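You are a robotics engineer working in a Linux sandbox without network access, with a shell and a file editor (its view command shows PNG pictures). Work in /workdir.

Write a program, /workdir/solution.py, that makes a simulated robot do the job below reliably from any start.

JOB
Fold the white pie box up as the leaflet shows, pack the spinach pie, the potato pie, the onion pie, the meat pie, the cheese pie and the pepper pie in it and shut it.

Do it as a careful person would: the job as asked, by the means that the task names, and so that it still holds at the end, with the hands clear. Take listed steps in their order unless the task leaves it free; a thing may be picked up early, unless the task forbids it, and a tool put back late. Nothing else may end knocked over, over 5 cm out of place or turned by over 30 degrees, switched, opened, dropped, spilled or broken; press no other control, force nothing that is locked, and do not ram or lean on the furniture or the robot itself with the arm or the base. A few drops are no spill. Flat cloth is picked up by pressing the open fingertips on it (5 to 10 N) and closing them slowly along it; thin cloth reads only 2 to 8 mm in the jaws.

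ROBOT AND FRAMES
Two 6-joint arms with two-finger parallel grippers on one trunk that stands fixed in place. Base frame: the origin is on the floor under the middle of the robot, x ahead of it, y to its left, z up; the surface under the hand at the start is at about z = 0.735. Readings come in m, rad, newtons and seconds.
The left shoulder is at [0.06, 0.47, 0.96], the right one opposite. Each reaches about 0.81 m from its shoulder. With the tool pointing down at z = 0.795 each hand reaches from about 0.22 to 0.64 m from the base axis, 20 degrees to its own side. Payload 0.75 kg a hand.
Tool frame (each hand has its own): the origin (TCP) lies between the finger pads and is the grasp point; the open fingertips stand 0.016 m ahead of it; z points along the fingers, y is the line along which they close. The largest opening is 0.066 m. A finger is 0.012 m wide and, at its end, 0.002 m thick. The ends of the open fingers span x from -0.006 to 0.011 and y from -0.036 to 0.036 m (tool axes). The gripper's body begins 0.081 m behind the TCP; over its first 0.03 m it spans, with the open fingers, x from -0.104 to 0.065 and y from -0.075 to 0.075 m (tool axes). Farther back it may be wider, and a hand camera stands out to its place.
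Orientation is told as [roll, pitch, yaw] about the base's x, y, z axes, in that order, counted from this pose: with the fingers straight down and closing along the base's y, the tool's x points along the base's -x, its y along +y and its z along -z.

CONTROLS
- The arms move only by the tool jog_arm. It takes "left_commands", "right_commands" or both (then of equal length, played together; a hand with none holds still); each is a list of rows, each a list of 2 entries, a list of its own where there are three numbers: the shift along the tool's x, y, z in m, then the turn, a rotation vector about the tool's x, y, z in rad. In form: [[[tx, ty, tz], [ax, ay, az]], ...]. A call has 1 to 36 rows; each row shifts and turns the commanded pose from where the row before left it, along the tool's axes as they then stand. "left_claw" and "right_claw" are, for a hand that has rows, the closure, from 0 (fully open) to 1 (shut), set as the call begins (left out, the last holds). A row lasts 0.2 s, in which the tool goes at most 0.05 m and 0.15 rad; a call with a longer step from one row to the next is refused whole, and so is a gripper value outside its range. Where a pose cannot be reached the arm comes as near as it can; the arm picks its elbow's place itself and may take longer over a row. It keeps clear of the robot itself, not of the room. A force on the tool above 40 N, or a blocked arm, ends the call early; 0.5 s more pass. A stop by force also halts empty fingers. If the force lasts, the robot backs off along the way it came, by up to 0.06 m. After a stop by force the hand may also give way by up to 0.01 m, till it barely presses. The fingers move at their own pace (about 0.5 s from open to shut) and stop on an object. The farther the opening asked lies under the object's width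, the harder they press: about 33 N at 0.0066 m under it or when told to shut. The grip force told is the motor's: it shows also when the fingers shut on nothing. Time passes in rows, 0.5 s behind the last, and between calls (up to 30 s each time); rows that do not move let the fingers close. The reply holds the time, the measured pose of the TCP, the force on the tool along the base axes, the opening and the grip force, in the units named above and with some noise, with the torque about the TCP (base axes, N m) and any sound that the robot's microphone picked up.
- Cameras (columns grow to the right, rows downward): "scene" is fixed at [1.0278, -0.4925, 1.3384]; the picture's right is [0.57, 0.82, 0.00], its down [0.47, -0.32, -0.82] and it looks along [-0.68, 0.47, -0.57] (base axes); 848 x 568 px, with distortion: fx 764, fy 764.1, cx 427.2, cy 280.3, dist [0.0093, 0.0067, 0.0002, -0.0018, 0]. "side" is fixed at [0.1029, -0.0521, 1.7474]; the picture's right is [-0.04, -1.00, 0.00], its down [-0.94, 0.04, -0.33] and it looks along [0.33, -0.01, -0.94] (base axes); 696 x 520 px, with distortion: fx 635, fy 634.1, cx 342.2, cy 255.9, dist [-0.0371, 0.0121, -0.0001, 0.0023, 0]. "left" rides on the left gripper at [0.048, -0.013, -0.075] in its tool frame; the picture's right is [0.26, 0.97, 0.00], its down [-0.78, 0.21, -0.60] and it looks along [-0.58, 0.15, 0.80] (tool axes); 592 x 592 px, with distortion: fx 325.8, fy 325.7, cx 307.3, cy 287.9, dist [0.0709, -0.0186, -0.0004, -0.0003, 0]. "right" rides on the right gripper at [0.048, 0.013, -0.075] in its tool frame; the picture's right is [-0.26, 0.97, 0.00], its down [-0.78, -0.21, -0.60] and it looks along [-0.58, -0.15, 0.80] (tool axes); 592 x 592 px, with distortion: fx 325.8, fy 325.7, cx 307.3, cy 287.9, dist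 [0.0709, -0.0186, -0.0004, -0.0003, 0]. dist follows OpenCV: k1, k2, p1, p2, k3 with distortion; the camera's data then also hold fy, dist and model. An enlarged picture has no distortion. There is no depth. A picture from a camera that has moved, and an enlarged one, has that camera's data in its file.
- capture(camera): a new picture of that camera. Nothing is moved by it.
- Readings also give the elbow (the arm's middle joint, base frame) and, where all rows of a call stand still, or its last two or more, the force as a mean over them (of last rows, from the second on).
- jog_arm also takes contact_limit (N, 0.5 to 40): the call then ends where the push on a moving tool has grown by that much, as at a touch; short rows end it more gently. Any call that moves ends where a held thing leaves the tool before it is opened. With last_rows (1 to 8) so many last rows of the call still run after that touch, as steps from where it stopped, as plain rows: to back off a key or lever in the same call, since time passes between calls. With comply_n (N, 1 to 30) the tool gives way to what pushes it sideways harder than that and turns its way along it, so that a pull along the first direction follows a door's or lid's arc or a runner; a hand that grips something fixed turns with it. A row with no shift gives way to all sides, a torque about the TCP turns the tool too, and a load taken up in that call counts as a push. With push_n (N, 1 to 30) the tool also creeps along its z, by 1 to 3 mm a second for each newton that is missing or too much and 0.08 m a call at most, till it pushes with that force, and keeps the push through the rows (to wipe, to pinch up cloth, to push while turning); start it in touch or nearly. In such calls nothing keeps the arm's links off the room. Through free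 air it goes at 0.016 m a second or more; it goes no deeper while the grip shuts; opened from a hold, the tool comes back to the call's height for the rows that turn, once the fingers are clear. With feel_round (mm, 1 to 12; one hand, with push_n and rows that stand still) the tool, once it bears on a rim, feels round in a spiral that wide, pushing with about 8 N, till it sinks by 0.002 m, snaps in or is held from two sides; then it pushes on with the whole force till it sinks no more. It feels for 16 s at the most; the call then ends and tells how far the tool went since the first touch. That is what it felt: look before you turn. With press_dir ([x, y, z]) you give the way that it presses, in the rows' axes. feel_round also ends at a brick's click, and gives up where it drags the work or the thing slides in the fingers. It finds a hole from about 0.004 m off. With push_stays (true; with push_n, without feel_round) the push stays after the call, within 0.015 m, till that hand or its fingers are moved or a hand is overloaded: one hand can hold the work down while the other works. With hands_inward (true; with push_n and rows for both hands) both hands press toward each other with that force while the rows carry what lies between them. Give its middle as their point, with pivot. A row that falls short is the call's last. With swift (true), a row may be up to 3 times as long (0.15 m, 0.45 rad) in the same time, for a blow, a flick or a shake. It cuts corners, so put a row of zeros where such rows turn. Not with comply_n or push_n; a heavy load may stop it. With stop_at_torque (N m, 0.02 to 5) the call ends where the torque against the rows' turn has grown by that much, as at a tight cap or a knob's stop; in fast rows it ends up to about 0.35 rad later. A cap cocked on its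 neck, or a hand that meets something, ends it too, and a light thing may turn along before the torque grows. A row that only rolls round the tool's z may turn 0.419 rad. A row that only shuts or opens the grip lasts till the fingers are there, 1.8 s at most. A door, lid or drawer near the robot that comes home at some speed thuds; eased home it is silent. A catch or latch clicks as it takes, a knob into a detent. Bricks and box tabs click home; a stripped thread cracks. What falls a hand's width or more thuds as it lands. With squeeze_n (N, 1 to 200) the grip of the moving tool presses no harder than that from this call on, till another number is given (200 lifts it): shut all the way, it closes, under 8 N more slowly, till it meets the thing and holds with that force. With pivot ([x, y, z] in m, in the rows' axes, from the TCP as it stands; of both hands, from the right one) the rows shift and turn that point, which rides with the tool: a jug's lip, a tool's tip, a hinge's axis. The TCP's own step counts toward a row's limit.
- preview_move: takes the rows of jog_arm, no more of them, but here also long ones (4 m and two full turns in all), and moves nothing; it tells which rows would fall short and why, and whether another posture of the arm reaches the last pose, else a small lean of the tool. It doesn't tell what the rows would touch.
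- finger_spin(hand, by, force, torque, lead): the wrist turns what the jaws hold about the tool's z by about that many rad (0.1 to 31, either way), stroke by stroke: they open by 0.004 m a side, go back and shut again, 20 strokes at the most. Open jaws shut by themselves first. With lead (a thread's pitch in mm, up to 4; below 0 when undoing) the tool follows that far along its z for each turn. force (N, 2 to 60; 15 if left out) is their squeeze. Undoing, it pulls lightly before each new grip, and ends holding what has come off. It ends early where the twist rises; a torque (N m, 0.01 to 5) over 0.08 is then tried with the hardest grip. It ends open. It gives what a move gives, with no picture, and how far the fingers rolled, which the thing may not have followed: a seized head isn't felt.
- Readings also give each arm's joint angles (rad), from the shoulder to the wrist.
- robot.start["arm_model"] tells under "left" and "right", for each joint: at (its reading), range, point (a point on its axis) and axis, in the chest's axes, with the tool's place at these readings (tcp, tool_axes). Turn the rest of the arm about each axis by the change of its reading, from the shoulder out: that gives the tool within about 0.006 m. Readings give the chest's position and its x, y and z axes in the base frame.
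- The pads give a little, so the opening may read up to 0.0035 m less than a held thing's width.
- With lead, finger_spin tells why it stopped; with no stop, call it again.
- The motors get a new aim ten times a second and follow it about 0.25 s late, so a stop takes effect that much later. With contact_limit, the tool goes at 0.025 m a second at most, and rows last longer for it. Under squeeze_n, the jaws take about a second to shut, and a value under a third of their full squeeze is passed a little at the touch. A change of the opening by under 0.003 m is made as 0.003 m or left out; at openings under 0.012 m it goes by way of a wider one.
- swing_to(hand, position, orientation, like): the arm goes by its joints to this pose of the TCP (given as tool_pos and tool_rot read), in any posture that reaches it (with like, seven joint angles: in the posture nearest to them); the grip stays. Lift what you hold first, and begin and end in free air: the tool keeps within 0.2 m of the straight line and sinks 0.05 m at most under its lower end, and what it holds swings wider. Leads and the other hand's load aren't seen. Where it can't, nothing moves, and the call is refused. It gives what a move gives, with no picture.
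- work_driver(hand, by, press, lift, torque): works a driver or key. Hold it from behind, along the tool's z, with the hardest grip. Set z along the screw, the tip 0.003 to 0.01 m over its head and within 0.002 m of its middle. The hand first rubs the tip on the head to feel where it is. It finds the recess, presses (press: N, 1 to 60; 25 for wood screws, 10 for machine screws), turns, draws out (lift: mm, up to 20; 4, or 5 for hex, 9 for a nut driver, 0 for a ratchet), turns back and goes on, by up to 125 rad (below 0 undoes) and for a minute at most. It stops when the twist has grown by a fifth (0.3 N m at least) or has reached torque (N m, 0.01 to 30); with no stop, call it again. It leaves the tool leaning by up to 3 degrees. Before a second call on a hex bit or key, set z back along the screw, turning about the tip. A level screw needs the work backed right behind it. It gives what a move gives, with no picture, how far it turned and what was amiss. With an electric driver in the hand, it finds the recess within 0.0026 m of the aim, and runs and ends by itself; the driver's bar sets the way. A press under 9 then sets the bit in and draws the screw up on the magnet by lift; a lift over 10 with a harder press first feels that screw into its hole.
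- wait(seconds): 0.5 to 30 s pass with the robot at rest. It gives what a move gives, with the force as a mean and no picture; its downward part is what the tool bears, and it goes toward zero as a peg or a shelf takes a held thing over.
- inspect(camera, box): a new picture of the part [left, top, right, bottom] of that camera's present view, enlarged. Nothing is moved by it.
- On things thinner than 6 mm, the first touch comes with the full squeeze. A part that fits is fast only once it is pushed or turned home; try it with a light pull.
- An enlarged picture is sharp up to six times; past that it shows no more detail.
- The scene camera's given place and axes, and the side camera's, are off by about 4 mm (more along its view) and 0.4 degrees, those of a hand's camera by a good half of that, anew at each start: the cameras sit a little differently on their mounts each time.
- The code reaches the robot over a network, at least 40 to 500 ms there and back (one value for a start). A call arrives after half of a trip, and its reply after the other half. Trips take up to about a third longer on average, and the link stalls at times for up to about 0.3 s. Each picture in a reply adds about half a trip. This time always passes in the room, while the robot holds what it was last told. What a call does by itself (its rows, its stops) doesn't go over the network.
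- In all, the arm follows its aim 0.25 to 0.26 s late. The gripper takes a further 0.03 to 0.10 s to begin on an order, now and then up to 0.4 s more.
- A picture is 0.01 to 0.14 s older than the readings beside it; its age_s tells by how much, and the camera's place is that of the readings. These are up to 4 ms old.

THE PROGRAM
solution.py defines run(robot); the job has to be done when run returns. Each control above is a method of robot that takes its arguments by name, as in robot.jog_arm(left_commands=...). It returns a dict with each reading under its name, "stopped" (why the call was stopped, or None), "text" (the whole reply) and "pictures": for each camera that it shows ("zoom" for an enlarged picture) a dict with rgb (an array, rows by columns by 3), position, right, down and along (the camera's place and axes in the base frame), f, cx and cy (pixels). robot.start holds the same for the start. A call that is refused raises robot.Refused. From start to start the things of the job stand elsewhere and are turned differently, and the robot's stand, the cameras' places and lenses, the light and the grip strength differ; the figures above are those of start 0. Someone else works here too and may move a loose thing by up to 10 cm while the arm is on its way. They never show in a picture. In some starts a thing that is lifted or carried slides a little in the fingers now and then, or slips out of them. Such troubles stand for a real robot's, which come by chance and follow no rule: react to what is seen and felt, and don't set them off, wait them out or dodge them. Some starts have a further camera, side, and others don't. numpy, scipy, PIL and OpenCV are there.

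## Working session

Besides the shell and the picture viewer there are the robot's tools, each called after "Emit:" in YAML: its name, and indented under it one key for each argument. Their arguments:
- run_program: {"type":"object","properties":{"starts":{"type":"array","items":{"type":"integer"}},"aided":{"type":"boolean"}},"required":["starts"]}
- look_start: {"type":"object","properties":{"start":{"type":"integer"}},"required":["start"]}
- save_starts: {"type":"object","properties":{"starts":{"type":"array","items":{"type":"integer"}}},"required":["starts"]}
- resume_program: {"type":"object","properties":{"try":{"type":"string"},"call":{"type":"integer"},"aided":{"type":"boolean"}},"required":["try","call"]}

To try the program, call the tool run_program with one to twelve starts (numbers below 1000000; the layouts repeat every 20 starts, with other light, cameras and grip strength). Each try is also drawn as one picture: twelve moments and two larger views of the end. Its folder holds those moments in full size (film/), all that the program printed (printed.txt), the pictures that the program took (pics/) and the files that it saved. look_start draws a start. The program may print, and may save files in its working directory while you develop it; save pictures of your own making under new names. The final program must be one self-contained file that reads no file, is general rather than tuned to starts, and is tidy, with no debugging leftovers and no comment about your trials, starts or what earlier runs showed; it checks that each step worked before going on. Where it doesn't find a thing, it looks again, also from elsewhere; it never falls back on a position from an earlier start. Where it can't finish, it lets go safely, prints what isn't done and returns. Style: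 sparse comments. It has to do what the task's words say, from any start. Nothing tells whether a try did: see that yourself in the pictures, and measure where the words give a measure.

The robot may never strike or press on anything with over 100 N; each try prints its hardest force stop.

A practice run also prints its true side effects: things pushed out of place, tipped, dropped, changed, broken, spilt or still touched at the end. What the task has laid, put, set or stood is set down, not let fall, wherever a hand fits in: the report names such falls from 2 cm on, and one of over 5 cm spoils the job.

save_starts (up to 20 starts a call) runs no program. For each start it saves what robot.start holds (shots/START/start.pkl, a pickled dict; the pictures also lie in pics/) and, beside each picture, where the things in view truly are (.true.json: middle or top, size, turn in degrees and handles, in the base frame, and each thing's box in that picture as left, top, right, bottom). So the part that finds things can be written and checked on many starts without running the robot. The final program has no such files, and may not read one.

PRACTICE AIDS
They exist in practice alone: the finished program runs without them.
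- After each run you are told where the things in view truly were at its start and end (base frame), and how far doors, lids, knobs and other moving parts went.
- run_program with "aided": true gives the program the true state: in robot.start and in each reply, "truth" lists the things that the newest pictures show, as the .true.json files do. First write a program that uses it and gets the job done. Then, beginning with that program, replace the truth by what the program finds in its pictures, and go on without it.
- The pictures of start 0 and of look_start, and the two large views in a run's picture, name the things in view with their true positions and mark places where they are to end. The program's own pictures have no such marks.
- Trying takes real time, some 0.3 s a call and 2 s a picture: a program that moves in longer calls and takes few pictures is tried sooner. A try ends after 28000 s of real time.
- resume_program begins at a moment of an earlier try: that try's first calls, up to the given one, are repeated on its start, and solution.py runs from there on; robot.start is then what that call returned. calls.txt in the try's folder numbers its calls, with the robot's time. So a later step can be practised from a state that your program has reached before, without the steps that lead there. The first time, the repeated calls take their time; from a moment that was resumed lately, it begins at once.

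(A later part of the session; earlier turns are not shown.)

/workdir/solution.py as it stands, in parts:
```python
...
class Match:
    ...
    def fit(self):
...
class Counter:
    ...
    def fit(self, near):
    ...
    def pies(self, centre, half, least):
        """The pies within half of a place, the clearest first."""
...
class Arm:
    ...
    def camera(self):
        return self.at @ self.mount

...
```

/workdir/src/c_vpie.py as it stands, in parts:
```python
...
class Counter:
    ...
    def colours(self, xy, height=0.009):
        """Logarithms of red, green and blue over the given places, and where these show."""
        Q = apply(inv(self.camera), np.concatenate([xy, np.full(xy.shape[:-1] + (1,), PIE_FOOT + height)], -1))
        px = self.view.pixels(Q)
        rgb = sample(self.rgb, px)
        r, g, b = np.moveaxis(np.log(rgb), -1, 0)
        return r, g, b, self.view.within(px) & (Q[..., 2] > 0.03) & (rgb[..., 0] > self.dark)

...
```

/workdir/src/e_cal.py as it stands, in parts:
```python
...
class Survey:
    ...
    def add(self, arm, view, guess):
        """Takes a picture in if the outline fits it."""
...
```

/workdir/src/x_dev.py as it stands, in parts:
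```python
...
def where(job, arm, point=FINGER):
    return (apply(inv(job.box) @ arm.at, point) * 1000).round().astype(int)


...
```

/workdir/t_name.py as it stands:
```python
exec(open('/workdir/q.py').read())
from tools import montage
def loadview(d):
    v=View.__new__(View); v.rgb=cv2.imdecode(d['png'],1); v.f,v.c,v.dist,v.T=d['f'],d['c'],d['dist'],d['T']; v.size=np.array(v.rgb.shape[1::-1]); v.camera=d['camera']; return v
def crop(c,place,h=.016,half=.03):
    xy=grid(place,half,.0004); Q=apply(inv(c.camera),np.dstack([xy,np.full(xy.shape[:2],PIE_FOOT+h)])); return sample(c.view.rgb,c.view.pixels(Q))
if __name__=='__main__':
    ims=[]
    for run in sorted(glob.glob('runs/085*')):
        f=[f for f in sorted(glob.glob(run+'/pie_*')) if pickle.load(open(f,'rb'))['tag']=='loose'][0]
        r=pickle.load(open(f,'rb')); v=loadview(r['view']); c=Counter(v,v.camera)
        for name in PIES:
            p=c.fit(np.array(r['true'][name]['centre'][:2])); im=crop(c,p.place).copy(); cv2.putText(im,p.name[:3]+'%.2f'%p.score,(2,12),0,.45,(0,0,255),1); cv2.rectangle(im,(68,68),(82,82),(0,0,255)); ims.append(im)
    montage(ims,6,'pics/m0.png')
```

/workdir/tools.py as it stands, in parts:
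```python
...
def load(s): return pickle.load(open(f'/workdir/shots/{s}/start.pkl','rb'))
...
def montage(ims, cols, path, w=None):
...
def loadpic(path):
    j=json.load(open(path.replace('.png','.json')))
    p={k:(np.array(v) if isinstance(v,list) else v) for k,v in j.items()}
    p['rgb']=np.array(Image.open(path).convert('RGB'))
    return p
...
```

Emit:
run_program:
  starts: [77,62,74,97]
  aided: true

```text
start 77: the program ran to its end; ended at 269 s after 156 calls; force stops 0; side effects: none; picture: runs/095_start77/film.png
truly, at the start (base frame, m): white pie box middle [0.437, 0.036, 0.736], turned 23.0 degrees; spinach pie middle [0.403, -0.239, 0.75], turned -98.0 degrees; white pie box inside top [0.437, 0.038, 0.738], turned 23.0 degrees; potato pie middle [0.483, -0.242, 0.75], turned -89.0 degrees; onion pie middle [0.563, -0.246, 0.75], turned -80.0 degrees; meat pie middle [0.403, -0.319, 0.75], turned -98.0 degrees; cheese pie middle [0.483, -0.322, 0.75], turned -89.0 degrees; pepper pie middle [0.563, -0.326, 0.75], turned -80.0 degrees; white pie box left side middle [0.333, -0.008, 0.736], turned to 0.0 degrees (shut 90.0, open 0.0); white pie box left back ear middle [0.288, 0.101, 0.736], turned to 0.0 degrees (shut 90.0, open 0.0); white pie box back wall middle [0.392, 0.145, 0.736], turned to -0.0 degrees (shut 90.0, open 0.0); white pie box left front ear middle [0.379, -0.119, 0.736], turned to 0.0 degrees (shut 90.0, open 0.0); white pie box front wall middle [0.483, -0.073, 0.736], turned to -0.0 degrees (shut 90.0, open 0.0); bowl grommet middle [0.337, -0.45, 0.755], turned -90.0 degrees; white pie box wall top middle [0.492, -0.096, 0.736], turned to 0.0 degrees (shut 90.0, open 0.0); pierced wind cover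 middle [0.432, -0.455, 0.77], turned -90.0 degrees
truly, at the end (base frame, m): white pie box middle [0.437, 0.036, 0.736], turned 23.0 degrees; spinach pie middle [0.401, -0.24, 0.75], turned -98.0 degrees; white pie box inside top [0.437, 0.038, 0.738], turned 23.0 degrees; potato pie middle [0.482, -0.243, 0.75], turned -89.0 degrees; onion pie middle [0.559, -0.247, 0.75], turned -80.0 degrees; meat pie middle [0.4, -0.32, 0.75], turned -98.0 degrees; cheese pie middle [0.483, -0.322, 0.75], turned -89.0 degrees; pepper pie middle [0.563, -0.326, 0.75], turned -80.0 degrees; baking tray middle [0.485, -0.283, 0.739], turned -92.0 degrees; white pie box left front ear middle [0.379, -0.119, 0.736], turned to 0.0 degrees (shut 90.0, open 0.0); white pie box inner wall middle [0.502, -0.119, 0.736], turned to 0.0 degrees (shut 90.0, open 0.0); white pie box wall top middle [0.492, -0.096, 0.736], turned to 0.0 degrees (shut 90.0, open 0.0); white pie box front wall middle [0.483, -0.073, 0.736], turned to -0.0 degrees (shut 90.0, open 0.0); pierced wind cover middle [0.432, -0.455, 0.77], turned -90.0 degrees; bowl grommet middle [0.337, -0.45, 0.755], turned -90.0 degrees; white pie box lid flap middle [0.307, 0.35, 0.736], turned to 0.0 degrees (shut 90.0, open 0.0)
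truly, parts that move: white pie box left side turns from 90 (shut) to 0 (open) degrees: 0 at the start, 0 to 0 on the way, 0 at the end; white pie box left back ear turns from 90 (shut) to 0 (open) degrees: 0 at the start, 0 to 0 on the way, 0 at the end; white pie box back wall turns from 90 (shut) to 0 (open) degrees: -0 at the start, -0 to -0 on the way, -0 at the end; white pie box left front ear turns from 90 (shut) to 0 (open) degrees: 0 at the start, 0 to 0 on the way, 0 at the end; white pie box front wall turns from 90 (shut) to 0 (open) degrees: -0 at the start, -0 to -0 on the way, -0 at the end; white pie box wall top turns from 90 (shut) to 0 (open) degrees: 0 at the start, 0 to 0 on the way, 0 at the end; white pie box inner wall turns from 90 (shut) to 0 (open) degrees: 0 at the start, 0 to 0 on the way, 0 at the end; white pie box right side turns from 90 (shut) to 0 (open) degrees: 0 at the start, 0 to 0 on the way, 0 at the end
DONE

start 62: the program ran to its end; ended at 248 s after 143 calls; force stops 0; side effects: none; picture: runs/095_start62/film.png
truly, at the start (base frame, m): white pie box middle [0.42, 0.02, 0.736], turned 21.0 degrees; spinach pie middle [0.378, -0.235, 0.75], turned -100.0 degrees; white pie box inside top [0.42, 0.022, 0.738], turned 21.0 degrees; potato pie middle [0.458, -0.241, 0.75], turned -91.0 degrees; onion pie middle [0.538, -0.247, 0.75], turned -82.0 degrees; meat pie middle [0.376, -0.316, 0.75], turned -100.0 degrees; cheese pie middle [0.456, -0.321, 0.75], turned -91.0 degrees; pepper pie middle [0.536, -0.327, 0.75], turned -82.0 degrees; white pie box left side middle [0.314, -0.02, 0.736], turned to 0.0 degrees (shut 90.0, open 0.0); pierced wind cover middle [0.432, -0.455, 0.77],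 turned -90.0 degrees; white pie box left back ear middle [0.273, 0.09, 0.736], turned to 0.0 degrees (shut 90.0, open 0.0); bowl grommet middle [0.337, -0.45, 0.755], turned -90.0 degrees; brass shaft sleeve middle [0.332, -0.53, 0.775], turned -90.0 degrees; clay pipe bowl middle [0.412, -0.555, 0.772], turned -90.0 degrees; white pie box left front ear middle [0.358, -0.132, 0.736], turned to 0.0 degrees (shut 90.0, open 0.0); white pie box back wall middle [0.378, 0.131, 0.736], turned to -0.0 degrees (shut 90.0, open 0.0)
truly, at the end (base frame, m): white pie box middle [0.42, 0.02, 0.736], turned 21.0 degrees; spinach pie middle [0.283, -0.234, 0.746], turned -100.0 degrees; white pie box inside top [0.42, 0.022, 0.738], turned 21.0 degrees; potato pie middle [0.458, -0.241, 0.75], turned -91.0 degrees; onion pie middle [0.539, -0.247, 0.75], turned -82.0 degrees; meat pie middle [0.377, -0.318, 0.75], turned -102.0 degrees; cheese pie middle [0.456, -0.321, 0.75], turned -91.0 degrees; pepper pie middle [0.536, -0.327, 0.75], turned -82.0 degrees; baking tray middle [0.459, -0.281, 0.739], turned -94.0 degrees; white pie box inner wall middle [0.48, -0.136, 0.736], turned to 0.0 degrees (shut 90.0, open 0.0); white pie box wall top middle [0.471, -0.113, 0.736], turned to 0.0 degrees (shut 90.0, open 0.0); white pie box front wall middle [0.462, -0.09, 0.736], turned to -0.0 degrees (shut 90.0, open 0.0); white pie box right front ear middle [0.569, -0.052, 0.736], turned to -0.0 degrees (shut 90.0, open 0.0); white pie box lid flap middle [0.299, 0.338, 0.736], turned to 0.0 degrees (shut 90.0, open 0.0); white pie box left front ear middle [0.358, -0.132, 0.736], turned to 0.0 degrees (shut 90.0, open 0.0); pierced wind cover middle [0.432, -0.455, 0.77],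 turned -90.0 degrees
truly, parts that move: white pie box left side turns from 90 (shut) to 0 (open) degrees: 0 at the start, 0 to 0 on the way, 0 at the end; white pie box left back ear turns from 90 (shut) to 0 (open) degrees: 0 at the start, 0 to 0 on the way, 0 at the end; white pie box left front ear turns from 90 (shut) to 0 (open) degrees: 0 at the start, 0 to 0 on the way, 0 at the end; white pie box back wall turns from 90 (shut) to 0 (open) degrees: -0 at the start, -0 to -0 on the way, -0 at the end; white pie box front wall turns from 90 (shut) to 0 (open) degrees: -0 at the start, -0 to -0 on the way, -0 at the end; white pie box left lid wing turns from 90 (shut) to 0 (open) degrees: 0 at the start, 0 to 0 on the way, 0 at the end; white pie box lid turns from 90 (shut) to 0 (open) degrees: 0 at the start, 0 to 0 on the way, 0 at the end; white pie box right back ear turns from 90 (shut) to 0 (open) degrees: 0 at the start, 0 to 0 on the way, 0 at the end
DONE

start 74: the program ran to its end; ended at 236 s after 156 calls; force stops 0; side effects: none; picture: runs/095_start74/film.png
truly, at the start (base frame, m): white pie box middle [0.384, 0.065, 0.736], turned 3.0 degrees; spinach pie middle [0.324, -0.207, 0.75], turned -97.0 degrees; white pie box inside top [0.384, 0.067, 0.738], turned 3.0 degrees; potato pie middle [0.404, -0.21, 0.75], turned -88.0 degrees; onion pie middle [0.484, -0.212, 0.75], turned -79.0 degrees; meat pie middle [0.325, -0.287, 0.75], turned -97.0 degrees; cheese pie middle [0.405, -0.29, 0.75], turned -88.0 degrees; pepper pie middle [0.485, -0.292, 0.75], turned -79.0 degrees; pierced wind cover middle [0.382, -0.405, 0.77], turned -90.0 degrees; clay pipe bowl middle [0.362, -0.505, 0.772], turned -90.0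 degrees; ash plate middle [0.492, -0.485, 0.751], turned -90.0 degrees; brass shaft sleeve middle [0.282, -0.48, 0.775], turned -90.0 degrees; bowl grommet middle [0.287, -0.4, 0.755], turned -90.0 degrees; white pie box left side middle [0.271, 0.06, 0.736], turned to 0.0 degrees (shut 90.0, open 0.0); baking tray middle [0.406, -0.25, 0.739], turned -91.0 degrees; white pie box front wall middle [0.39, -0.053, 0.736], turned to -0.0 degrees (shut 90.0, open 0.0)
truly, at the end (base frame, m): white pie box middle [0.384, 0.065, 0.736], turned 3.0 degrees; spinach pie middle [0.232, -0.23, 0.746], turned -97.0 degrees; white pie box inside top [0.384, 0.067, 0.738], turned 3.0 degrees; potato pie middle [0.321, -0.212, 0.75], turned -90.0 degrees; onion pie middle [0.487, -0.213, 0.75], turned -78.0 degrees; meat pie middle [0.228, -0.307, 0.746], turned -97.0 degrees; cheese pie middle [0.43, -0.232, 0.75], turned -90.0 degrees; pepper pie middle [0.485, -0.292, 0.75], turned -79.0 degrees; baking tray middle [0.406, -0.25, 0.739], turned -91.0 degrees; white pie box inner wall middle [0.392, -0.102, 0.736], turned to 0.0 degrees (shut 90.0, open 0.0); white pie box wall top middle [0.391, -0.078, 0.736], turned to 0.0 degrees (shut 90.0, open 0.0); white pie box left front ear middle [0.277, -0.061, 0.736], turned to 0.0 degrees (shut 90.0, open 0.0); white pie box front wall middle [0.39, -0.053, 0.736], turned to -0.0 degrees (shut 90.0, open 0.0); bowl grommet middle [0.287, -0.4, 0.755], turned -90.0 degrees; pierced wind cover middle [0.382, -0.405, 0.77], turned -90.0 degrees; white pie box lid flap middle [0.367, 0.405, 0.736], turned to 0.0 degrees (shut 90.0, open 0.0)
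truly, parts that move: white pie box left side turns from 90 (shut) to 0 (open) degrees: 0 at the start, 0 to 0 on the way, 0 at the end; white pie box front wall turns from 90 (shut) to 0 (open) degrees: -0 at the start, -0 to -0 on the way, -0 at the end; white pie box left front ear turns from 90 (shut) to 0 (open) degrees: 0 at the start, 0 to 0 on the way, 0 at the end; white pie box back wall turns from 90 (shut) to 0 (open) degrees: -0 at the start, -0 to -0 on the way, -0 at the end; white pie box left back ear turns from 90 (shut) to 0 (open) degrees: 0 at the start, 0 to 0 on the way, 0 at the end; white pie box lid turns from 90 (shut) to 0 (open) degrees: 0 at the start, 0 to 0 on the way, 0 at the end; white pie box left lid wing turns from 90 (shut) to 0 (open) degrees: 0 at the start, 0 to 0 on the way, 0 at the end; white pie box right back ear turns from 90 (shut) to 0 (open) degrees: 0 at the start, 0 to 0 on the way, 0 at the end
DONE

start 97: the program ran to its end; ended at 277 s after 153 calls; force stops 0; side effects: none; picture: runs/095_start97/film.png
truly, at the start (base frame, m): white pie box middle [0.437, 0.036, 0.736], turned 23.0 degrees; spinach pie middle [0.403, -0.239, 0.75], turned -98.0 degrees; white pie box inside top [0.437, 0.038, 0.738], turned 23.0 degrees; potato pie middle [0.483, -0.242, 0.75], turned -89.0 degrees; onion pie middle [0.563, -0.246, 0.75], turned -80.0 degrees; meat pie middle [0.403, -0.319, 0.75], turned -98.0 degrees; cheese pie middle [0.483, -0.322, 0.75], turned -89.0 degrees; pepper pie middle [0.563, -0.326, 0.75], turned -80.0 degrees; white pie box left side middle [0.333, -0.008, 0.736], turned to 0.0 degrees (shut 90.0, open 0.0); bowl grommet middle [0.337, -0.45, 0.755], turned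 -90.0 degrees; white pie box left back ear middle [0.288, 0.101, 0.736], turned to 0.0 degrees (shut 90.0, open 0.0); white pie box left front ear middle [0.379, -0.119, 0.736], turned to 0.0 degrees (shut 90.0, open 0.0); brass shaft sleeve middle [0.332, -0.53, 0.775], turned -90.0 degrees; pierced wind cover middle [0.432, -0.455, 0.77], turned -90.0 degrees; white pie box back wall middle [0.392, 0.145, 0.736], turned to -0.0 degrees (shut 90.0, open 0.0); white pie box front wall middle [0.483, -0.073, 0.736], turned to -0.0 degrees (shut 90.0, open 0.0)
truly, at the end (base frame, m): white pie box middle [0.437, 0.036, 0.736], turned 23.0 degrees; spinach pie middle [0.399, -0.244, 0.75], turned -98.0 degrees; white pie box inside top [0.437, 0.038, 0.738], turned 23.0 degrees; potato pie middle [0.482, -0.242, 0.75], turned -89.0 degrees; onion pie middle [0.562, -0.246, 0.75], turned -80.0 degrees; meat pie middle [0.307, -0.306, 0.746], turned -99.0 degrees; cheese pie middle [0.483, -0.322, 0.75], turned -89.0 degrees; pepper pie middle [0.563, -0.326, 0.75], turned -80.0 degrees; baking tray middle [0.485, -0.283, 0.739], turned -92.0 degrees; white pie box left front ear middle [0.379, -0.119, 0.736], turned to 0.0 degrees (shut 90.0, open 0.0); white pie box inner wall middle [0.502, -0.119, 0.736], turned to 0.0 degrees (shut 90.0, open 0.0); white pie box wall top middle [0.492, -0.096, 0.736], turned to 0.0 degrees (shut 90.0, open 0.0); white pie box front wall middle [0.483, -0.073, 0.736], turned to -0.0 degrees (shut 90.0, open 0.0); pierced wind cover middle [0.432, -0.455, 0.77], turned -90.0 degrees; bowl grommet middle [0.337, -0.45, 0.755], turned -90.0 degrees; white pie box lid flap middle [0.307, 0.35, 0.736], turned to 0.0 degrees (shut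 90.0, open 0.0)
truly, parts that move: white pie box left side turns from 90 (shut) to 0 (open) degrees: 0 at the start, 0 to 0 on the way, 0 at the end; white pie box left back ear turns from 90 (shut) to 0 (open) degrees: 0 at the start, 0 to 0 on the way, 0 at the end; white pie box left front ear turns from 90 (shut) to 0 (open) degrees: 0 at the start, 0 to 0 on the way, 0 at the end; white pie box back wall turns from 90 (shut) to 0 (open) degrees: -0 at the start, -0 to -0 on the way, -0 at the end; white pie box front wall turns from 90 (shut) to 0 (open) degrees: -0 at the start, -0 to -0 on the way, -0 at the end; white pie box left lid wing turns from 90 (shut) to 0 (open) degrees: 0 at the start, 0 to 0 on the way, 0 at the end; white pie box right back ear turns from 90 (shut) to 0 (open) degrees: 0 at the start, 0 to 0 on the way, 0 at the end; white pie box lid turns from 90 (shut) to 0 (open) degrees: 0 at the start, 0 to 0 on the way, 0 at the end
DONE
```

```bash
cd /workdir && for s in 77 62 74 97; do echo == $s; grep -vE "^(weed|cal|left|right|scene|side| \[|@)" runs/095_start$s/log.txt | cut -c1-230; done
```

```text
== 77
pies 43 loose che(0.94 479,-330 e-4,-8) pep(0.90 559,-334 e-4,-8) mea(0.89 398,-325 e-5,-6) pot(0.85 483,-251 e0,-9) spi(0.82 403,-246 e-0,-7) oni(0.66 563,-256 e-0,-10)
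pies 46 close 140 14 spi(0.72 403,-245 e-0,-6)
pies 48 close 140 14 spi(0.69 402,-245 e-1,-6)
gripped 0.0451 1.8 [-0.93  0.16 -1.41]
STOPPED stopped in row 2 (right hand): the held thing left the tool; the commanded pose is now the measured one
   spinach 0.0403 3.5
pies 61 close 80 14 mea(0.76 400,-323 e-3,-4)
pies 63 close 80 14 mea(0.75 400,-323 e-3,-4)
gripped 0.0403 5.5 [ 1.81  0.54 -0.15]
   meat 0.0391 2.3
pies 82 loose pep(0.95 559,-333 e-4,-7) che(0.95 480,-329 e-3,-7) pot(0.89 482,-250 e-1,-8) oni(0.87 563,-255 e0,-9) mea(0.69 303,-309 e-5,-5) spi(0.52 305,-236 e-2,-7)
from wood spinach 0.735
pies 85 close 80 14 spi(0.45 307,-235 e0,-6)
pies 87 close 70 14 spi(0.48 309,-234 e2,-5)
gripped 0.0444 1.0 [ 1.85  1.38 -0.08]
   spinach 0.0442 2.2
from wood meat 0.735
pies 99 close 80 14 mea(0.70 305,-306 e-3,-2)
pies 101 close 80 14 mea(0.71 304,-306 e-4,-2)
gripped 0.041 7.9 [ 0.46  1.7  -0.02]
   meat 0.0389 1.2
pies 114 loose che(0.95 480,-329 e-3,-7) mea(0.94 396,-325 e-4,-5) pep(0.89 559,-334 e-4,-8) pot(0.87 483,-250 e0,-8) oni(0.81 563,-255 e0,-9) spi(0.77 404,-245 e1,-7)
pies 117 close 90 14 pot(0.83 483,-249 e0,-7)
pies 119 close 90 14 pot(0.81 483,-248 e0,-6)
gripped 0.043 3.6 [1.62 0.81 0.23]
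   potato 0.0425 1.9
pies 131 close 35 14 oni(0.93 563,-254 e-0,-8)
pies 133 close 40 14 oni(0.85 564,-253 e1,-7)
gripped 0.0425 5.1 [ 2.4   2.09 -0.52]
   onion 0.042 2.3
pies 145 close 80 14 spi(0.69 404,-245 e1,-7)
pies 147 close 80 14 spi(0.64 403,-244 e0,-6)
gripped 0.0432 4.2 [ 1.78  1.11 -0.17]
   spinach 0.0425 2.1
== 62
pies 44 loose che(0.94 461,-324 e5,-3) mea(0.92 381,-318 e5,-2) pep(0.92 541,-329 e5,-2) spi(0.88 386,-239 e8,-4) oni(0.86 545,-251 e7,-4) pot(0.82 466,-245 e8,-4)
pies 47 close 80 14 spi(0.70 387,-238 e9,-3)
pies 49 close 80 14 spi(0.64 387,-237 e9,-2)
gripped 0.0459 6.9 [0.46 0.98 0.16]
   spinach 0.0435 2.0
pies 64 close 80 14 mea(0.74 382,-317 e6,-1)
pies 66 close 80 14 mea(0.75 382,-316 e6,0)
gripped 0.0408 7.2 [ 1.89  0.62 -0.31]
   meat 0.0391 2.3
pies 85 loose pep(0.95 541,-329 e5,-2) che(0.94 460,-323 e4,-2) pot(0.92 466,-244 e8,-3) oni(0.86 545,-251 e7,-4) mea(0.57 283,-310 e4,-2) mea(0.50 301,-245 e18,-11 IS spinach)
from wood meat 0.739
pies 88 close 140 14 spi(0.57 295,-241 e12,-7)
TROUBLE a pie has moved
from wood meat 0.735
pies 93 close 75 14 mea(0.53 285,-308 e6,0)
pies 95 close 80 14 mea(0.51 286,-305 e7,3)
gripped 0.0391 3.1 [ 1.83 -0.09 -0.17]
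   meat 0.0391 2.3
pies 115 loose pep(0.94 541,-329 e5,-2) che(0.94 461,-323 e5,-2) mea(0.91 382,-320 e5,-2) pot(0.91 466,-244 e8,-3) oni(0.86 546,-251 e8,-4) mea(0.50 302,-246 e19,-12 IS spinach)
pies 118 close 90 14 pot(0.84 467,-243 e9,-2)
pies 120 close 90 14 pot(0.75 467,-243 e9,-2)
gripped 0.0432 3.4 [-1.36 -0.21  0.06]
   potato 0.0432 2.1
pies 134 close 35 14 oni(0.94 547,-249 e9,-2)
pies 136 close 40 14 oni(0.85 547,-249 e9,-2)
gripped 0.0428 10.0 [0.65 0.13 0.55]
STOPPED stopped in row 2 (right hand): the held thing left the tool; the commanded pose is now the measured one
TROUBLE the pie slipped out of the right hand
== 74
pies 44 loose che(0.90 409,-294 e4,-4) spi(0.89 331,-212 e7,-5) pep(0.88 489,-295 e4,-3) mea(0.87 330,-292 e5,-5) oni(0.86 491,-216 e7,-4) pot(0.83 411,-215 e7,-5)
pies 47 close 80 8 spi(0.75 331,-212 e7,-5)
pies 49 close 85 8 spi(0.75 331,-212 e7,-5)
gripped 0.044 7.1 [-0.23 -0.61 -0.19]
STOPPED stopped in row 2 (right hand): the held thing left the tool; the commanded pose is now the measured one
   spinach 0.0422 2.8
pies 65 close 80 8 mea(0.92 330,-291 e5,-4)
pies 67 close 85 8 mea(0.93 330,-290 e5,-3)
gripped 0.0414 1.5 [-0.19 -0.74 -0.55]
   meat 0.0385 2.9
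pies 88 loose pot(0.93 411,-213 e8,-3) che(0.92 410,-293 e5,-3) oni(0.92 491,-216 e7,-4) pep(0.89 489,-295 e4,-3)
from wood potato 0.739
pies 91 close 90 8 pot(0.94 411,-213 e8,-3)
pies 93 close 90 8 pot(0.94 412,-213 e9,-3)
gripped 0.0429 4.1 [-1.25  0.58 -0.95]
   potato 0.0425 2.4
from wood cheese 0.739
pies 108 close 90 8 che(0.96 410,-292 e5,-2)
pies 110 close 90 8 spi(0.01 422,-286 e-8,-54 IS cheese)
TROUBLE a pie has moved
pies 122 loose che(0.93 435,-235 e5,-3) oni(0.92 491,-216 e7,-4) pep(0.89 490,-296 e5,-4) pot(0.88 328,-215 e8,-4)
pies 125 close 40 8 oni(0.94 492,-215 e8,-3)
pies 127 close 40 8 oni(0.94 492,-215 e8,-3)
gripped 0.0425 5.1 [ 0.16 -1.47 -0.7 ]
STOPPED stopped in row 1 (right hand): the held thing left the tool; the commanded pose is now the measured one
   onion 0.0422 2.4
pies 143 close 90 8 pot(0.95 329,-215 e9,-4)
pies 145 close 90 8 pot(0.93 329,-215 e9,-4)
gripped 0.0429 4.4 [-0.05 -0.1  -1.12]
   potato 0.0425 2.4
== 97
pies 46 loose pep(0.93 560,-333 e-3,-7) mea(0.93 400,-325 e-3,-6) che(0.90 481,-329 e-2,-7) oni(0.90 564,-255 e1,-9) spi(0.89 403,-246 e0,-7) pot(0.89 483,-251 e0,-9)
pies 49 close 80 14 spi(0.64 404,-246 e1,-7)
pies 51 close 80 14 spi(0.63 404,-245 e1,-6)
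gripped 0.044 2.4 [1.21 2.7  0.34]
   spinach 0.044 2.0
pies 63 close 80 14 mea(0.74 400,-324 e-3,-5)
pies 65 close 80 14 mea(0.73 401,-324 e-2,-5)
gripped 0.04 6.9 [1.3  1.03 0.59]
   meat 0.0385 2.9
pies 84 loose che(0.93 480,-330 e-3,-8) pep(0.92 560,-333 e-3,-7) pot(0.92 483,-249 e0,-7) oni(0.88 563,-256 e0,-10) spi(0.55 307,-233 e-0,-2)
from wood spinach 0.735
pies 87 close 145 14 spi(0.70 303,-232 e-4,-1)
pies 89 close 145 14 spi(0.51 302,-231 e-5,-0)
gripped 0.0414 8.4 [-0.13 -0.52 -0.8 ]
   spinach 0.0422 3.0
from wood spinach 0.735
pies 101 close 145 14 mea(0.01 292,-243 e-15,63)
TROUBLE a pie has moved
pies 113 loose pot(0.93 483,-249 e0,-7) che(0.91 479,-330 e-4,-8) pep(0.91 560,-334 e-3,-8) oni(0.90 564,-256 e1,-10) spi(0.90 402,-253 e1,-9)
pies 116 close 90 14 pot(0.92 484,-249 e1,-7)
pies 118 close 90 14 pot(0.79 484,-249 e1,-7)
gripped 0.0418 0.7 [ 0.27 -0.21  0.18]
TROUBLE the right hand got no hold of a pie
pies 128 close 40 14 oni(0.94 565,-254 e2,-8)
pies 130 close 40 14 oni(0.89 565,-254 e2,-8)
gripped 0.0422 2.5 [ 0.67  1.06 -0.28]
   onion 0.0425 2.8
pies 142 close 80 14 spi(0.65 403,-251 e2,-7)
pies 144 close 80 14 spi(0.62 403,-250 e2,-6)
gripped 0.0414 1.4 [ 1.1   1.95 -0.01]
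   spinach 0.0422 3.7
```

```bash
cd /workdir && cat > /tmp/moves.py <<'E'
import glob,pickle,numpy as np,re,os
for d in sorted(glob.glob('runs/08[5-9]_*')+glob.glob('runs/09[0-3]_*')):
    first={};rep=set()
    for f in sorted(glob.glob(d+'/pie_*.pkl')):
        r=pickle.load(open(f,'rb'))
        for k,t in r['true'].items():
            c=np.array(t['centre'])
            if k not in first: first[k]=c
            elif k not in rep and np.linalg.norm(c-first[k])>.012 and c[1]<-.12:
                rep.add(k); print(d,k,first[k],c,round(np.linalg.norm(c-first[k])*1000),t['yaw'])
E
python3 /tmp/moves.py; grep -n "gripped" -B1 runs/095_start62/log.txt | head -3; sed -n 48,54p runs/095_start62/calls.txt
```

```text
runs/086_start51 potato [ 0.537 -0.247  0.75 ] [ 0.552 -0.274  0.75 ] 31 -85.0
runs/089_start44 potato [ 0.45  -0.227  0.75 ] [ 0.625 -0.225  0.746] 175 -102.0
runs/089_start44 cheese [ 0.435 -0.306  0.75 ] [ 0.629 -0.317  0.746] 194 -103.0
runs/089_start51 potato [ 0.537 -0.247  0.75 ] [ 0.361 -0.232  0.746] 177 -86.0
runs/089_start51 meat [ 0.463 -0.329  0.75 ] [ 0.367 -0.317  0.746] 97 -94.0
runs/089_start67 potato [ 0.56  -0.206  0.75 ] [ 0.376 -0.235  0.746] 186 -87.0
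runs/089_start67 meat [ 0.484 -0.286  0.75 ] [ 0.379 -0.318  0.746] 110 -95.0
runs/091_start60 meat [ 0.398 -0.317  0.75 ] [ 0.392 -0.253  0.75 ] 64 -92.0
runs/091_start62 cheese [ 0.456 -0.321  0.75 ] [ 0.39  -0.267  0.75 ] 85 -89.0
runs/091_start67 onion [ 0.64  -0.207  0.75 ] [ 0.613 -0.221  0.75 ] 30 -79.0
runs/091_start77 cheese [ 0.483 -0.322  0.75 ] [ 0.484 -0.259  0.75 ] 63 -90.0
runs/091_start79 cheese [ 0.462 -0.328  0.75 ] [ 0.428 -0.235  0.75 ] 99 -92.0
runs/093_start77 cheese [ 0.483 -0.322  0.75 ] [ 0.468 -0.296  0.75 ] 30 -91.0
11-pies 49 close 80 14 spi(0.64 387,-237 e9,-2)
12:gripped 0.0459 6.9 [0.46 0.98 0.16]
--
48 94.3 s jog_arm
49 94.5 s capture
50 96.6 s jog_arm
51 97.8 s jog_arm
52 98.9 s jog_arm
53 100.0 s jog_arm
54 102.3 s jog_arm
```

```bash
cd /workdir && grep -H "TROUBLE" runs/08[4-9]_*/log.txt runs/09[01]_*/log.txt | cut -c1-140 | sort | uniq -c; grep -n -i "slip\|gripped\|down 0\|STOPPED" runs/084_start25/log.txt | cut -c1-150 | head -40
```

```text
      1 runs/086_start46/log.txt:TROUBLE the lid does not stay down
      1 runs/086_start48/log.txt:TROUBLE the lid does not stay down
      3 runs/086_start50/log.txt:TROUBLE a hand ran into something
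      1 runs/086_start50/log.txt:TROUBLE the lid does not stay down
      1 runs/086_start51/log.txt:TROUBLE a pie has moved
      1 runs/086_start51/log.txt:TROUBLE the card slipped out of the right hand
      4 runs/086_start67/log.txt:TROUBLE a pie could not be packed
     62 runs/086_start67/log.txt:TROUBLE a pie has moved
      1 runs/091_start50/log.txt:TROUBLE the lid does not stay down
      1 runs/091_start60/log.txt:TROUBLE a pie has moved
      1 runs/091_start60/log.txt:TROUBLE the lid does not stay down
      1 runs/091_start62/log.txt:TROUBLE a pie has moved
      1 runs/091_start67/log.txt:TROUBLE a pie has moved
      4 runs/091_start73/log.txt:TROUBLE the flat box moved while it was measured
      1 runs/091_start75/log.txt:TROUBLE the flat box moved while it was measured
      1 runs/091_start77/log.txt:TROUBLE a pie has moved
      1 runs/091_start77/log.txt:TROUBLE the lid does not stay down
      1 runs/091_start78/log.txt:TROUBLE the lid does not stay down
      1 runs/091_start79/log.txt:TROUBLE a pie has moved
      1 runs/091_start79/log.txt:TROUBLE the left hand cannot reach [0.525, 0.352, 0.814]
      1 runs/091_start79/log.txt:TROUBLE the lid does not stay down
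119:@ 387 spinach gripped in hand [ -0.3 -11.2  -4. ] box [-123.5 -291.    13.5] yaw -96.0 tilt 0
122:@ 397 spinach down 0.0389 in hand [ 1.3  0.5 -4.4] box [-37.9 -55.7  12.5] yaw 31.0 tilt 0
125:@ 408 potato gripped in hand [ 0.2  2.  -4.2] box [-103.9 -308.7   13.5] yaw -87.0 tilt 0
126:stopped: stopped in row 2 (right hand): the held thing left the tool; the commanded pose is now the measured one
129:@ 420 onion gripped in hand [-1.8  5.8 -4. ] box [  38.1 -279.2   13.5] yaw -78.0 tilt 0
131:@ 426 onion down 0.0374 in hand [-3.5  9.9 -3.6] box [-45.3  56.6  12.5] yaw -29.0 tilt 0
134:@ 435 meat gripped in hand [-0.9 -0.5 -3.9] box [-116.6 -361.4   13.5] yaw -96.0 tilt 0
136:@ 441 meat down 0.0386 in hand [-1.2  4.9  3.7] box [ 30.4 -47.9  12.5] yaw -88.0 tilt 2
139:@ 450 cheese gripped in hand [ 0.3  5.  -4.1] box [ -41.6 -362.7   13.5] yaw -87.0 tilt 0
140:stopped: stopped in row 4 (right hand): the held thing left the tool; the commanded pose is now the measured one
143:@ 462 pepper gripped in hand [ 0.2 -0.5 -3.3] box [  44.4 -364.5   13.5] yaw -77.0 tilt 0
146:@ 472 pepper down 0.0374 in hand [4.8 5.2 5.3] box [31.3 59.7 12.5] yaw -91.0 tilt 3
```

```bash
cd /workdir && python3 - <<'E'
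from tools import *
import glob
ims=[]
for s,lo,hi in((97,74,84),(74,78,88)):
    fs=sorted(glob.glob(f'runs/095_start{s}/pics/*_right.png'))
    # pictures are numbered with the film; take by order
    print(s,[f.split('/')[-1][:3] for f in fs])
E
grep -n capture runs/095_start97/calls.txt | awk '{print $1}' | cut -d: -f2 | tr '\n' ' '
```

```text
97 ['000', '028', '030', '033', '035', '038', '040', '043', '053', '056', '059', '063', '065', '080', '082', '096', '098', '100', '103', '106', '109', '112', '126', '130', '133', '135', '137', '140', '143', '145', '157', '159', '172', '174']
74 ['000', '027', '030', '032', '035', '038', '040', '043', '053', '056', '059', '062', '081', '083', '099', '101', '103', '106', '108', '112', '114', '131', '133', '138', '140', '142', '145', '147', '150', '153', '170', '173']
1 2 5 7 9 11 13 15 17 19 22 24 26 28 30 32 34 39 42 44 46 49 51 63 65 76 78 80 82 84 87 89 101 105 107 109 111 113 116 118 128 130 142 144 
```

```bash
cd /workdir && python3 - <<'E'
from tools import *
ims=[np.array(Image.open(f'runs/095_start{s}/pics/{k}_right.png').convert('RGB')) for s,k in((97,'096'),(97,'098'),(97,'100'),(74,'099'),(74,'101'),(74,'103'))]
montage(ims,3,'/tmp/m.png',w=560)
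E
```

```text
(no output)
```

View /tmp/m.png

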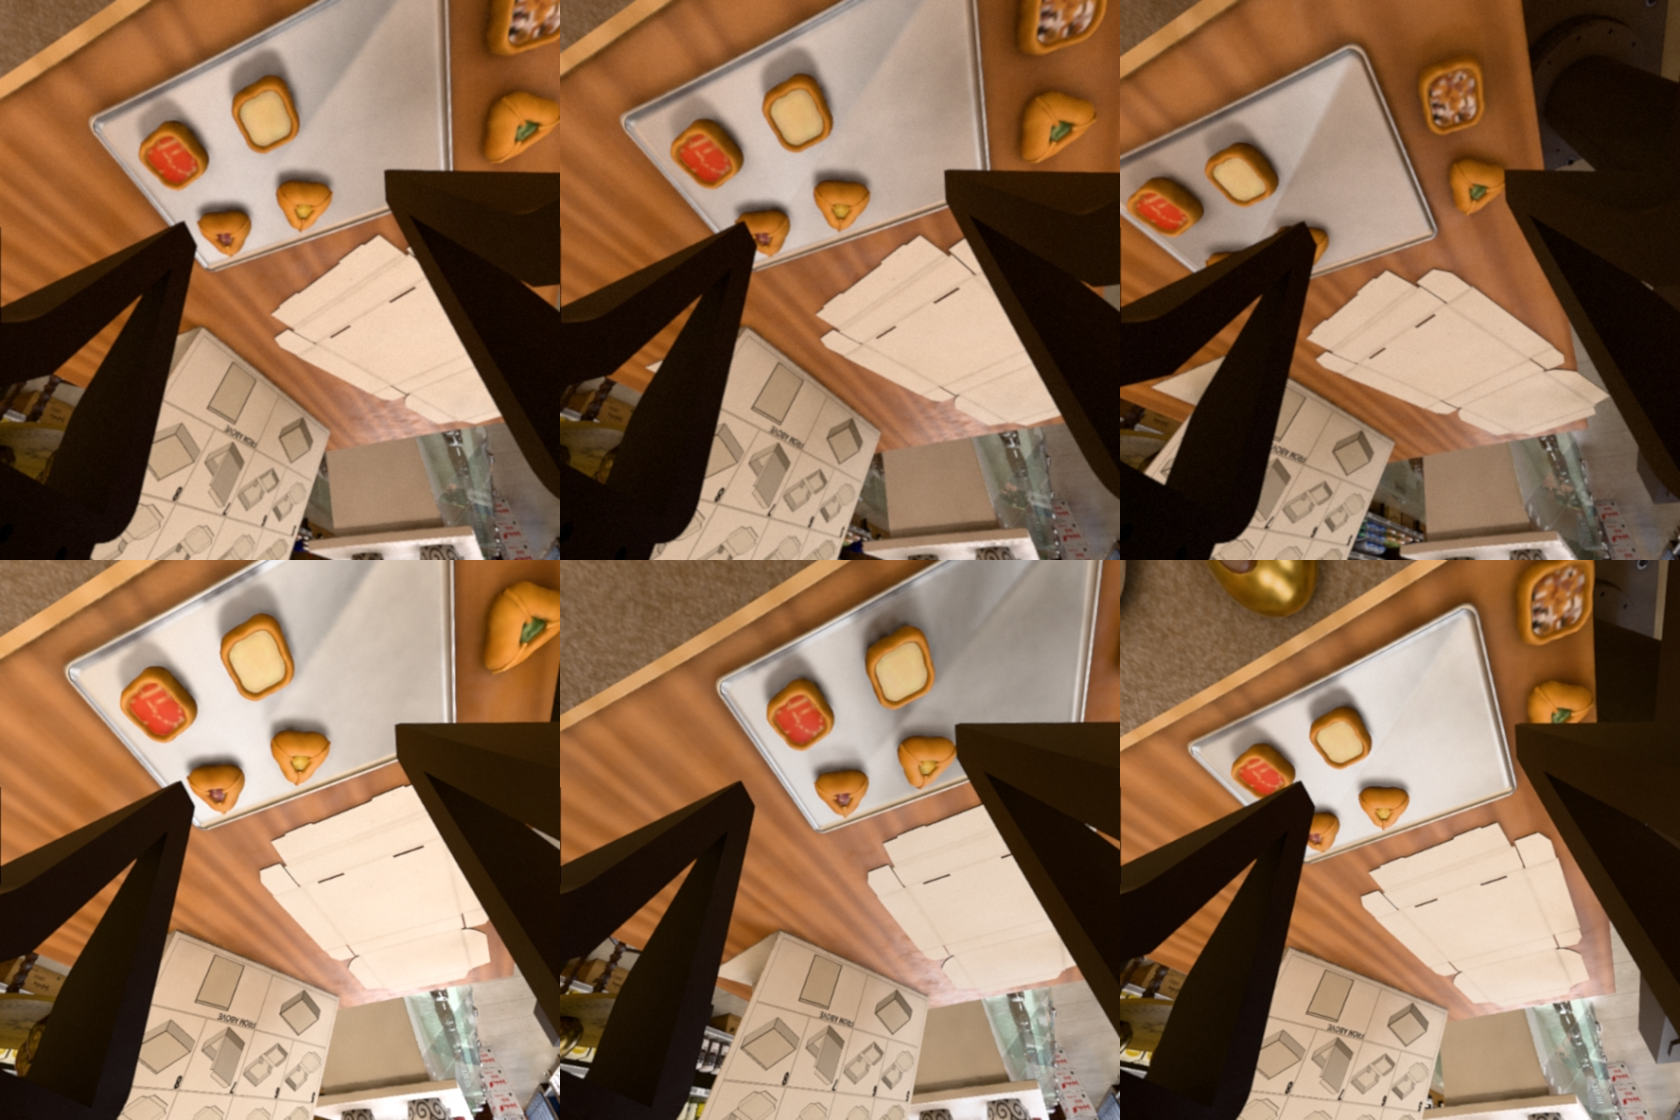

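```bash
cd /workdir && cat t_fp2.py | head -60; ls runs/095_start97/pie_*; cat > /tmp/d97.py <<'E'
import os,sys,pickle,numpy as np,cv2
sys.path.insert(0,'/workdir'); os.makedirs('/tmp/dry',exist_ok=True); os.chdir('/tmp/dry')
G={'__name__':'sol'}; exec(open('/workdir/solution.py').read(),G)
import tools
def counter(path):
    r=pickle.load(open(path,'rb')); d=r['view']; v=G['View'].__new__(G['View'])
    v.rgb=cv2.imdecode(d['png'],1); v.f,v.c,v.dist,v.T=d['f'],d['c'],d['dist'],d['T']; v.size=np.array(v.rgb.shape[1::-1])
    return G['Counter'](v,d['camera']),r
c,r=counter('/workdir/runs/095_start97/pie_0084_0.pkl')
corr=c.camera@G['inv'](c.view.T)
for k in('096','098','100'):
    v=G['View'](tools.loadpic(f'/workdir/runs/095_start97/pics/{k}_right.png')); c=G['Counter'](v,corr@v.T)
    for p in([.305,-.312],[.305,-.235]):
        pie=c.fit(np.array(p)); print(k,pie.name,pie.place.round(3),round(pie.score,2),np.round(c.parts,2))
    ps=c.pies(np.array([.35,-.28]),.2,0); print([(p.name,p.place.round(3).tolist(),round(p.score,2),round(c.allparts[id(p)][0],2)) for p in ps if p.score>.2])
E
python3 /tmp/d97.py
```

```text
import pickle,numpy as np
np.set_printoptions(precision=2,suppress=True,linewidth=200)
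R=pickle.load(open('/tmp/fp.pkl','rb'))
Q=[0,2,10,50,90,98,100]
for tag in ('loose','in','close'):
  for t,w in ((1,0),(1,1),(0,0)):
    S=[r for r in R if r['tag']==tag and bool(r['true'])==t and r['wood']==w]
    if S:
      print(tag,'true' if t else 'FALSE','wood'*w,len(S),'misnamed '+str([(r['f'][14:16],r['true'][:3],r['name'][:3],round(float(r['score']),2)) for r in S if r['true']!=r['name']]) if t else '')
      print('    score',np.percentile([r['score'] for r in S],Q))
      for i,k in enumerate(('likely','contrast','closed','mottled')): print('   ',k,np.percentile([r['parts'][i] for r in S],Q))
runs/095_start97/pie_0046_0.pkl
runs/095_start97/pie_0046_1.pkl
runs/095_start97/pie_0046_2.pkl
runs/095_start97/pie_0049_0.pkl
runs/095_start97/pie_0051_0.pkl
runs/095_start97/pie_0063_0.pkl
runs/095_start97/pie_0065_0.pkl
runs/095_start97/pie_0084_0.pkl
runs/095_start97/pie_0084_1.pkl
runs/095_start97/pie_0084_2.pkl
runs/095_start97/pie_0084_3.pkl
runs/095_start97/pie_0087_0.pkl
runs/095_start97/pie_0089_0.pkl
runs/095_start97/pie_0101_0.pkl
runs/095_start97/pie_0113_0.pkl
runs/095_start97/pie_0113_1.pkl
runs/095_start97/pie_0113_2.pkl
runs/095_start97/pie_0113_3.pkl
runs/095_start97/pie_0116_0.pkl
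runs/095_start97/pie_0118_0.pkl
runs/095_start97/pie_0128_0.pkl
runs/095_start97/pie_0130_0.pkl
runs/095_start97/pie_0142_0.pkl
runs/095_start97/pie_0144_0.pkl
096 onion [ 0.31 -0.31] 0.15 [0.28 0.66 0.   0.72 0.61]
096 spinach [ 0.3  -0.23] 0.58 [0.65 0.89 1.   1.   0.8 ]
[('cheese', [0.48, -0.329], np.float32(0.93), 0.72), ('potato', [0.483, -0.251], np.float32(0.89), 1.01), ('pepper', [0.56, -0.333], np.float32(0.88), 0.53), ('onion', [0.561, -0.255], np.float32(0.75), 0.35), ('spinach', [0.306, -0.233], np.float32(0.52), 0.59)]
098 onion [ 0.31 -0.31] 0.21 [0.35 0.73 0.   0.67 0.52]
098 spinach [ 0.3  -0.23] 0.62 [0.65 0.95 1.   1.   0.72]
[('potato', [0.482, -0.253], np.float32(0.89), 0.99), ('cheese', [0.48, -0.33], np.float32(0.89), 0.72), ('pepper', [0.559, -0.335], np.float32(0.89), 0.64), ('onion', [0.561, -0.256], np.float32(0.6), 0.4), ('spinach', [0.305, -0.234], np.float32(0.57), 0.58), ('onion', [0.307, -0.313], np.float32(0.2), 0.32)]
100 meat [ 0.3  -0.32] 0.63 [0.63 1.   1.   1.   0.28]
100 spinach [ 0.31 -0.24] 0.51 [0.54 0.94 1.   1.   0.58]
[('cheese', [0.478, -0.334], np.float32(0.88), 0.81), ('pepper', [0.556, -0.338], np.float32(0.78), 1.17), ('spinach', [0.306, -0.24], np.float32(0.49), 0.71), ('onion', [0.48, -0.257], np.float32(0.25), 0.79)]
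```

```bash
cd /workdir && cat >> /tmp/d97.py <<'E'
grid=G['grid']
def likely(c,centre,half,a,b):
    xy,radius=grid(centre,half,.003),np.linalg.norm(grid(0,.039,.003),axis=2); _,g,bb,shown=c.colours(xy)
    def mean(ring):
        t,w=(cv2.filter2D(im.astype(np.float32),-1,ring/ring.sum(),borderType=cv2.BORDER_CONSTANT) for im in((g-bb)*shown,shown))
        return np.where(w>.4,t/np.maximum(w,.4),np.nan)
    return xy,np.nan_to_num(mean((radius>a)&(radius<b))-mean((radius>.031)&(radius<.038))),(g-bb)*shown
ims=[]
for a,b in((.012,.024),(.016,.025),(.018,.026)):
    xy,L,F=likely(c,np.array([.35,-.28]),.2,a,b); out=[]
    for _ in range(14):
        _,s,_,(i,j)=cv2.minMaxLoc(L); out.append((*(xy[j,i]*1000).round().astype(int).tolist(),round(s,2))); L[np.linalg.norm(xy-xy[j,i],axis=2)<.025]=0
    print(a,b,out)
E
python3 /tmp/d97.py | tail -3; cat t_fp.py
```

```text
0.012 0.024 [(549, -339, 1.17), (477, -336, 0.81), (477, -258, 0.79), (306, -246, 0.71), (522, -342, 0.38), (324, -348, 0.31), (447, -336, 0.31), (297, -270, 0.28), (393, -396, 0.28), (546, -171, 0.28), (519, -405, 0.27), (321, -279, 0.25), (522, -180, 0.25), (495, -189, 0.24)]
0.016 0.025 [(480, -333, 0.87), (549, -339, 0.85), (483, -258, 0.77), (306, -246, 0.67), (522, -342, 0.39), (303, -318, 0.38), (324, -348, 0.27), (291, -354, 0.26), (294, -273, 0.26), (519, -408, 0.26), (324, -282, 0.26), (528, -177, 0.26), (444, -339, 0.25), (390, -399, 0.25)]
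0.018 0.026 [(480, -333, 0.89), (483, -258, 0.67), (549, -336, 0.62), (306, -246, 0.61), (303, -318, 0.4), (522, -342, 0.39), (297, -357, 0.28), (519, -408, 0.26), (441, -336, 0.26), (387, -399, 0.26), (294, -273, 0.26), (525, -180, 0.25), (324, -282, 0.25), (324, -354, 0.24)]
exec(open('/workdir/t_name.py').read().split("if __name__")[0])
import sys
from multiprocessing import Pool
def do(f):
    rows=[]
    r=pickle.load(open(f,'rb'))
    v=loadview(r['view']); c=Counter(v,v.camera)
    tag=r['tag'].split()[0]
    if tag=='loose':
        centre=apply(v.camera,unit([0,-0.36,1])*0.28)[:2]; pies=c.pies(centre,.2,.1)
    elif tag=='in':
        pies=c.pies(np.array([r['state']['x'],r['state']['y']]),.11,.1)
    else:
        n=int(f.split('pie_')[1][:4])
        m=re.search(r'^pies %d close.*?\([\d.]+ (-?\d+),(-?\d+)'%n,open(f.split('pie_')[0]+'log.txt').read(),re.M)
        pies=[c.fit(np.array([int(m[1]),int(m[2])])/1000)]; c.allparts={id(pies[0]):(0,*c.parts)}
    for p in pies:
        d={k:np.linalg.norm(t['centre'][:2]-p.place) for k,t in r['true'].items()}
        k=min(d,key=d.get) if d else None
        true=k if k and d[k]<.02 else None
        wood=bool(true and r['true'][k]['centre'][2]<.7475 and '089' in f)
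        rows.append(dict(f=f,tag=tag,true=true,wood=wood,name=p.name,score=p.score,place=p.place,yaw=p.yaw,err=p.place-r['true'][k]['centre'][:2] if true else None,
             parts=c.allparts[id(p)],im=crop(c,p.place,.009,.04)))
    missed=[(f,k) for k,t in r['true'].items() if tag=='in' and np.hypot(t['centre'][0]-r['state']['x'],t['centre'][1]-r['state']['y'])<.1 and k not in [x['true'] for x in rows]]
    if missed: print('MISSED',missed)
    return rows
fs=[]
for run in sorted(glob.glob('runs/08[569]*')):
    g=sorted(glob.glob(run+'/pie_*'))
    fs+=g[:22] if '086_start67' in run else g
with Pool(2) as P: rows=sum(P.map(do,fs),[])
pickle.dump(rows,open('/tmp/fp.pkl','wb'))
```

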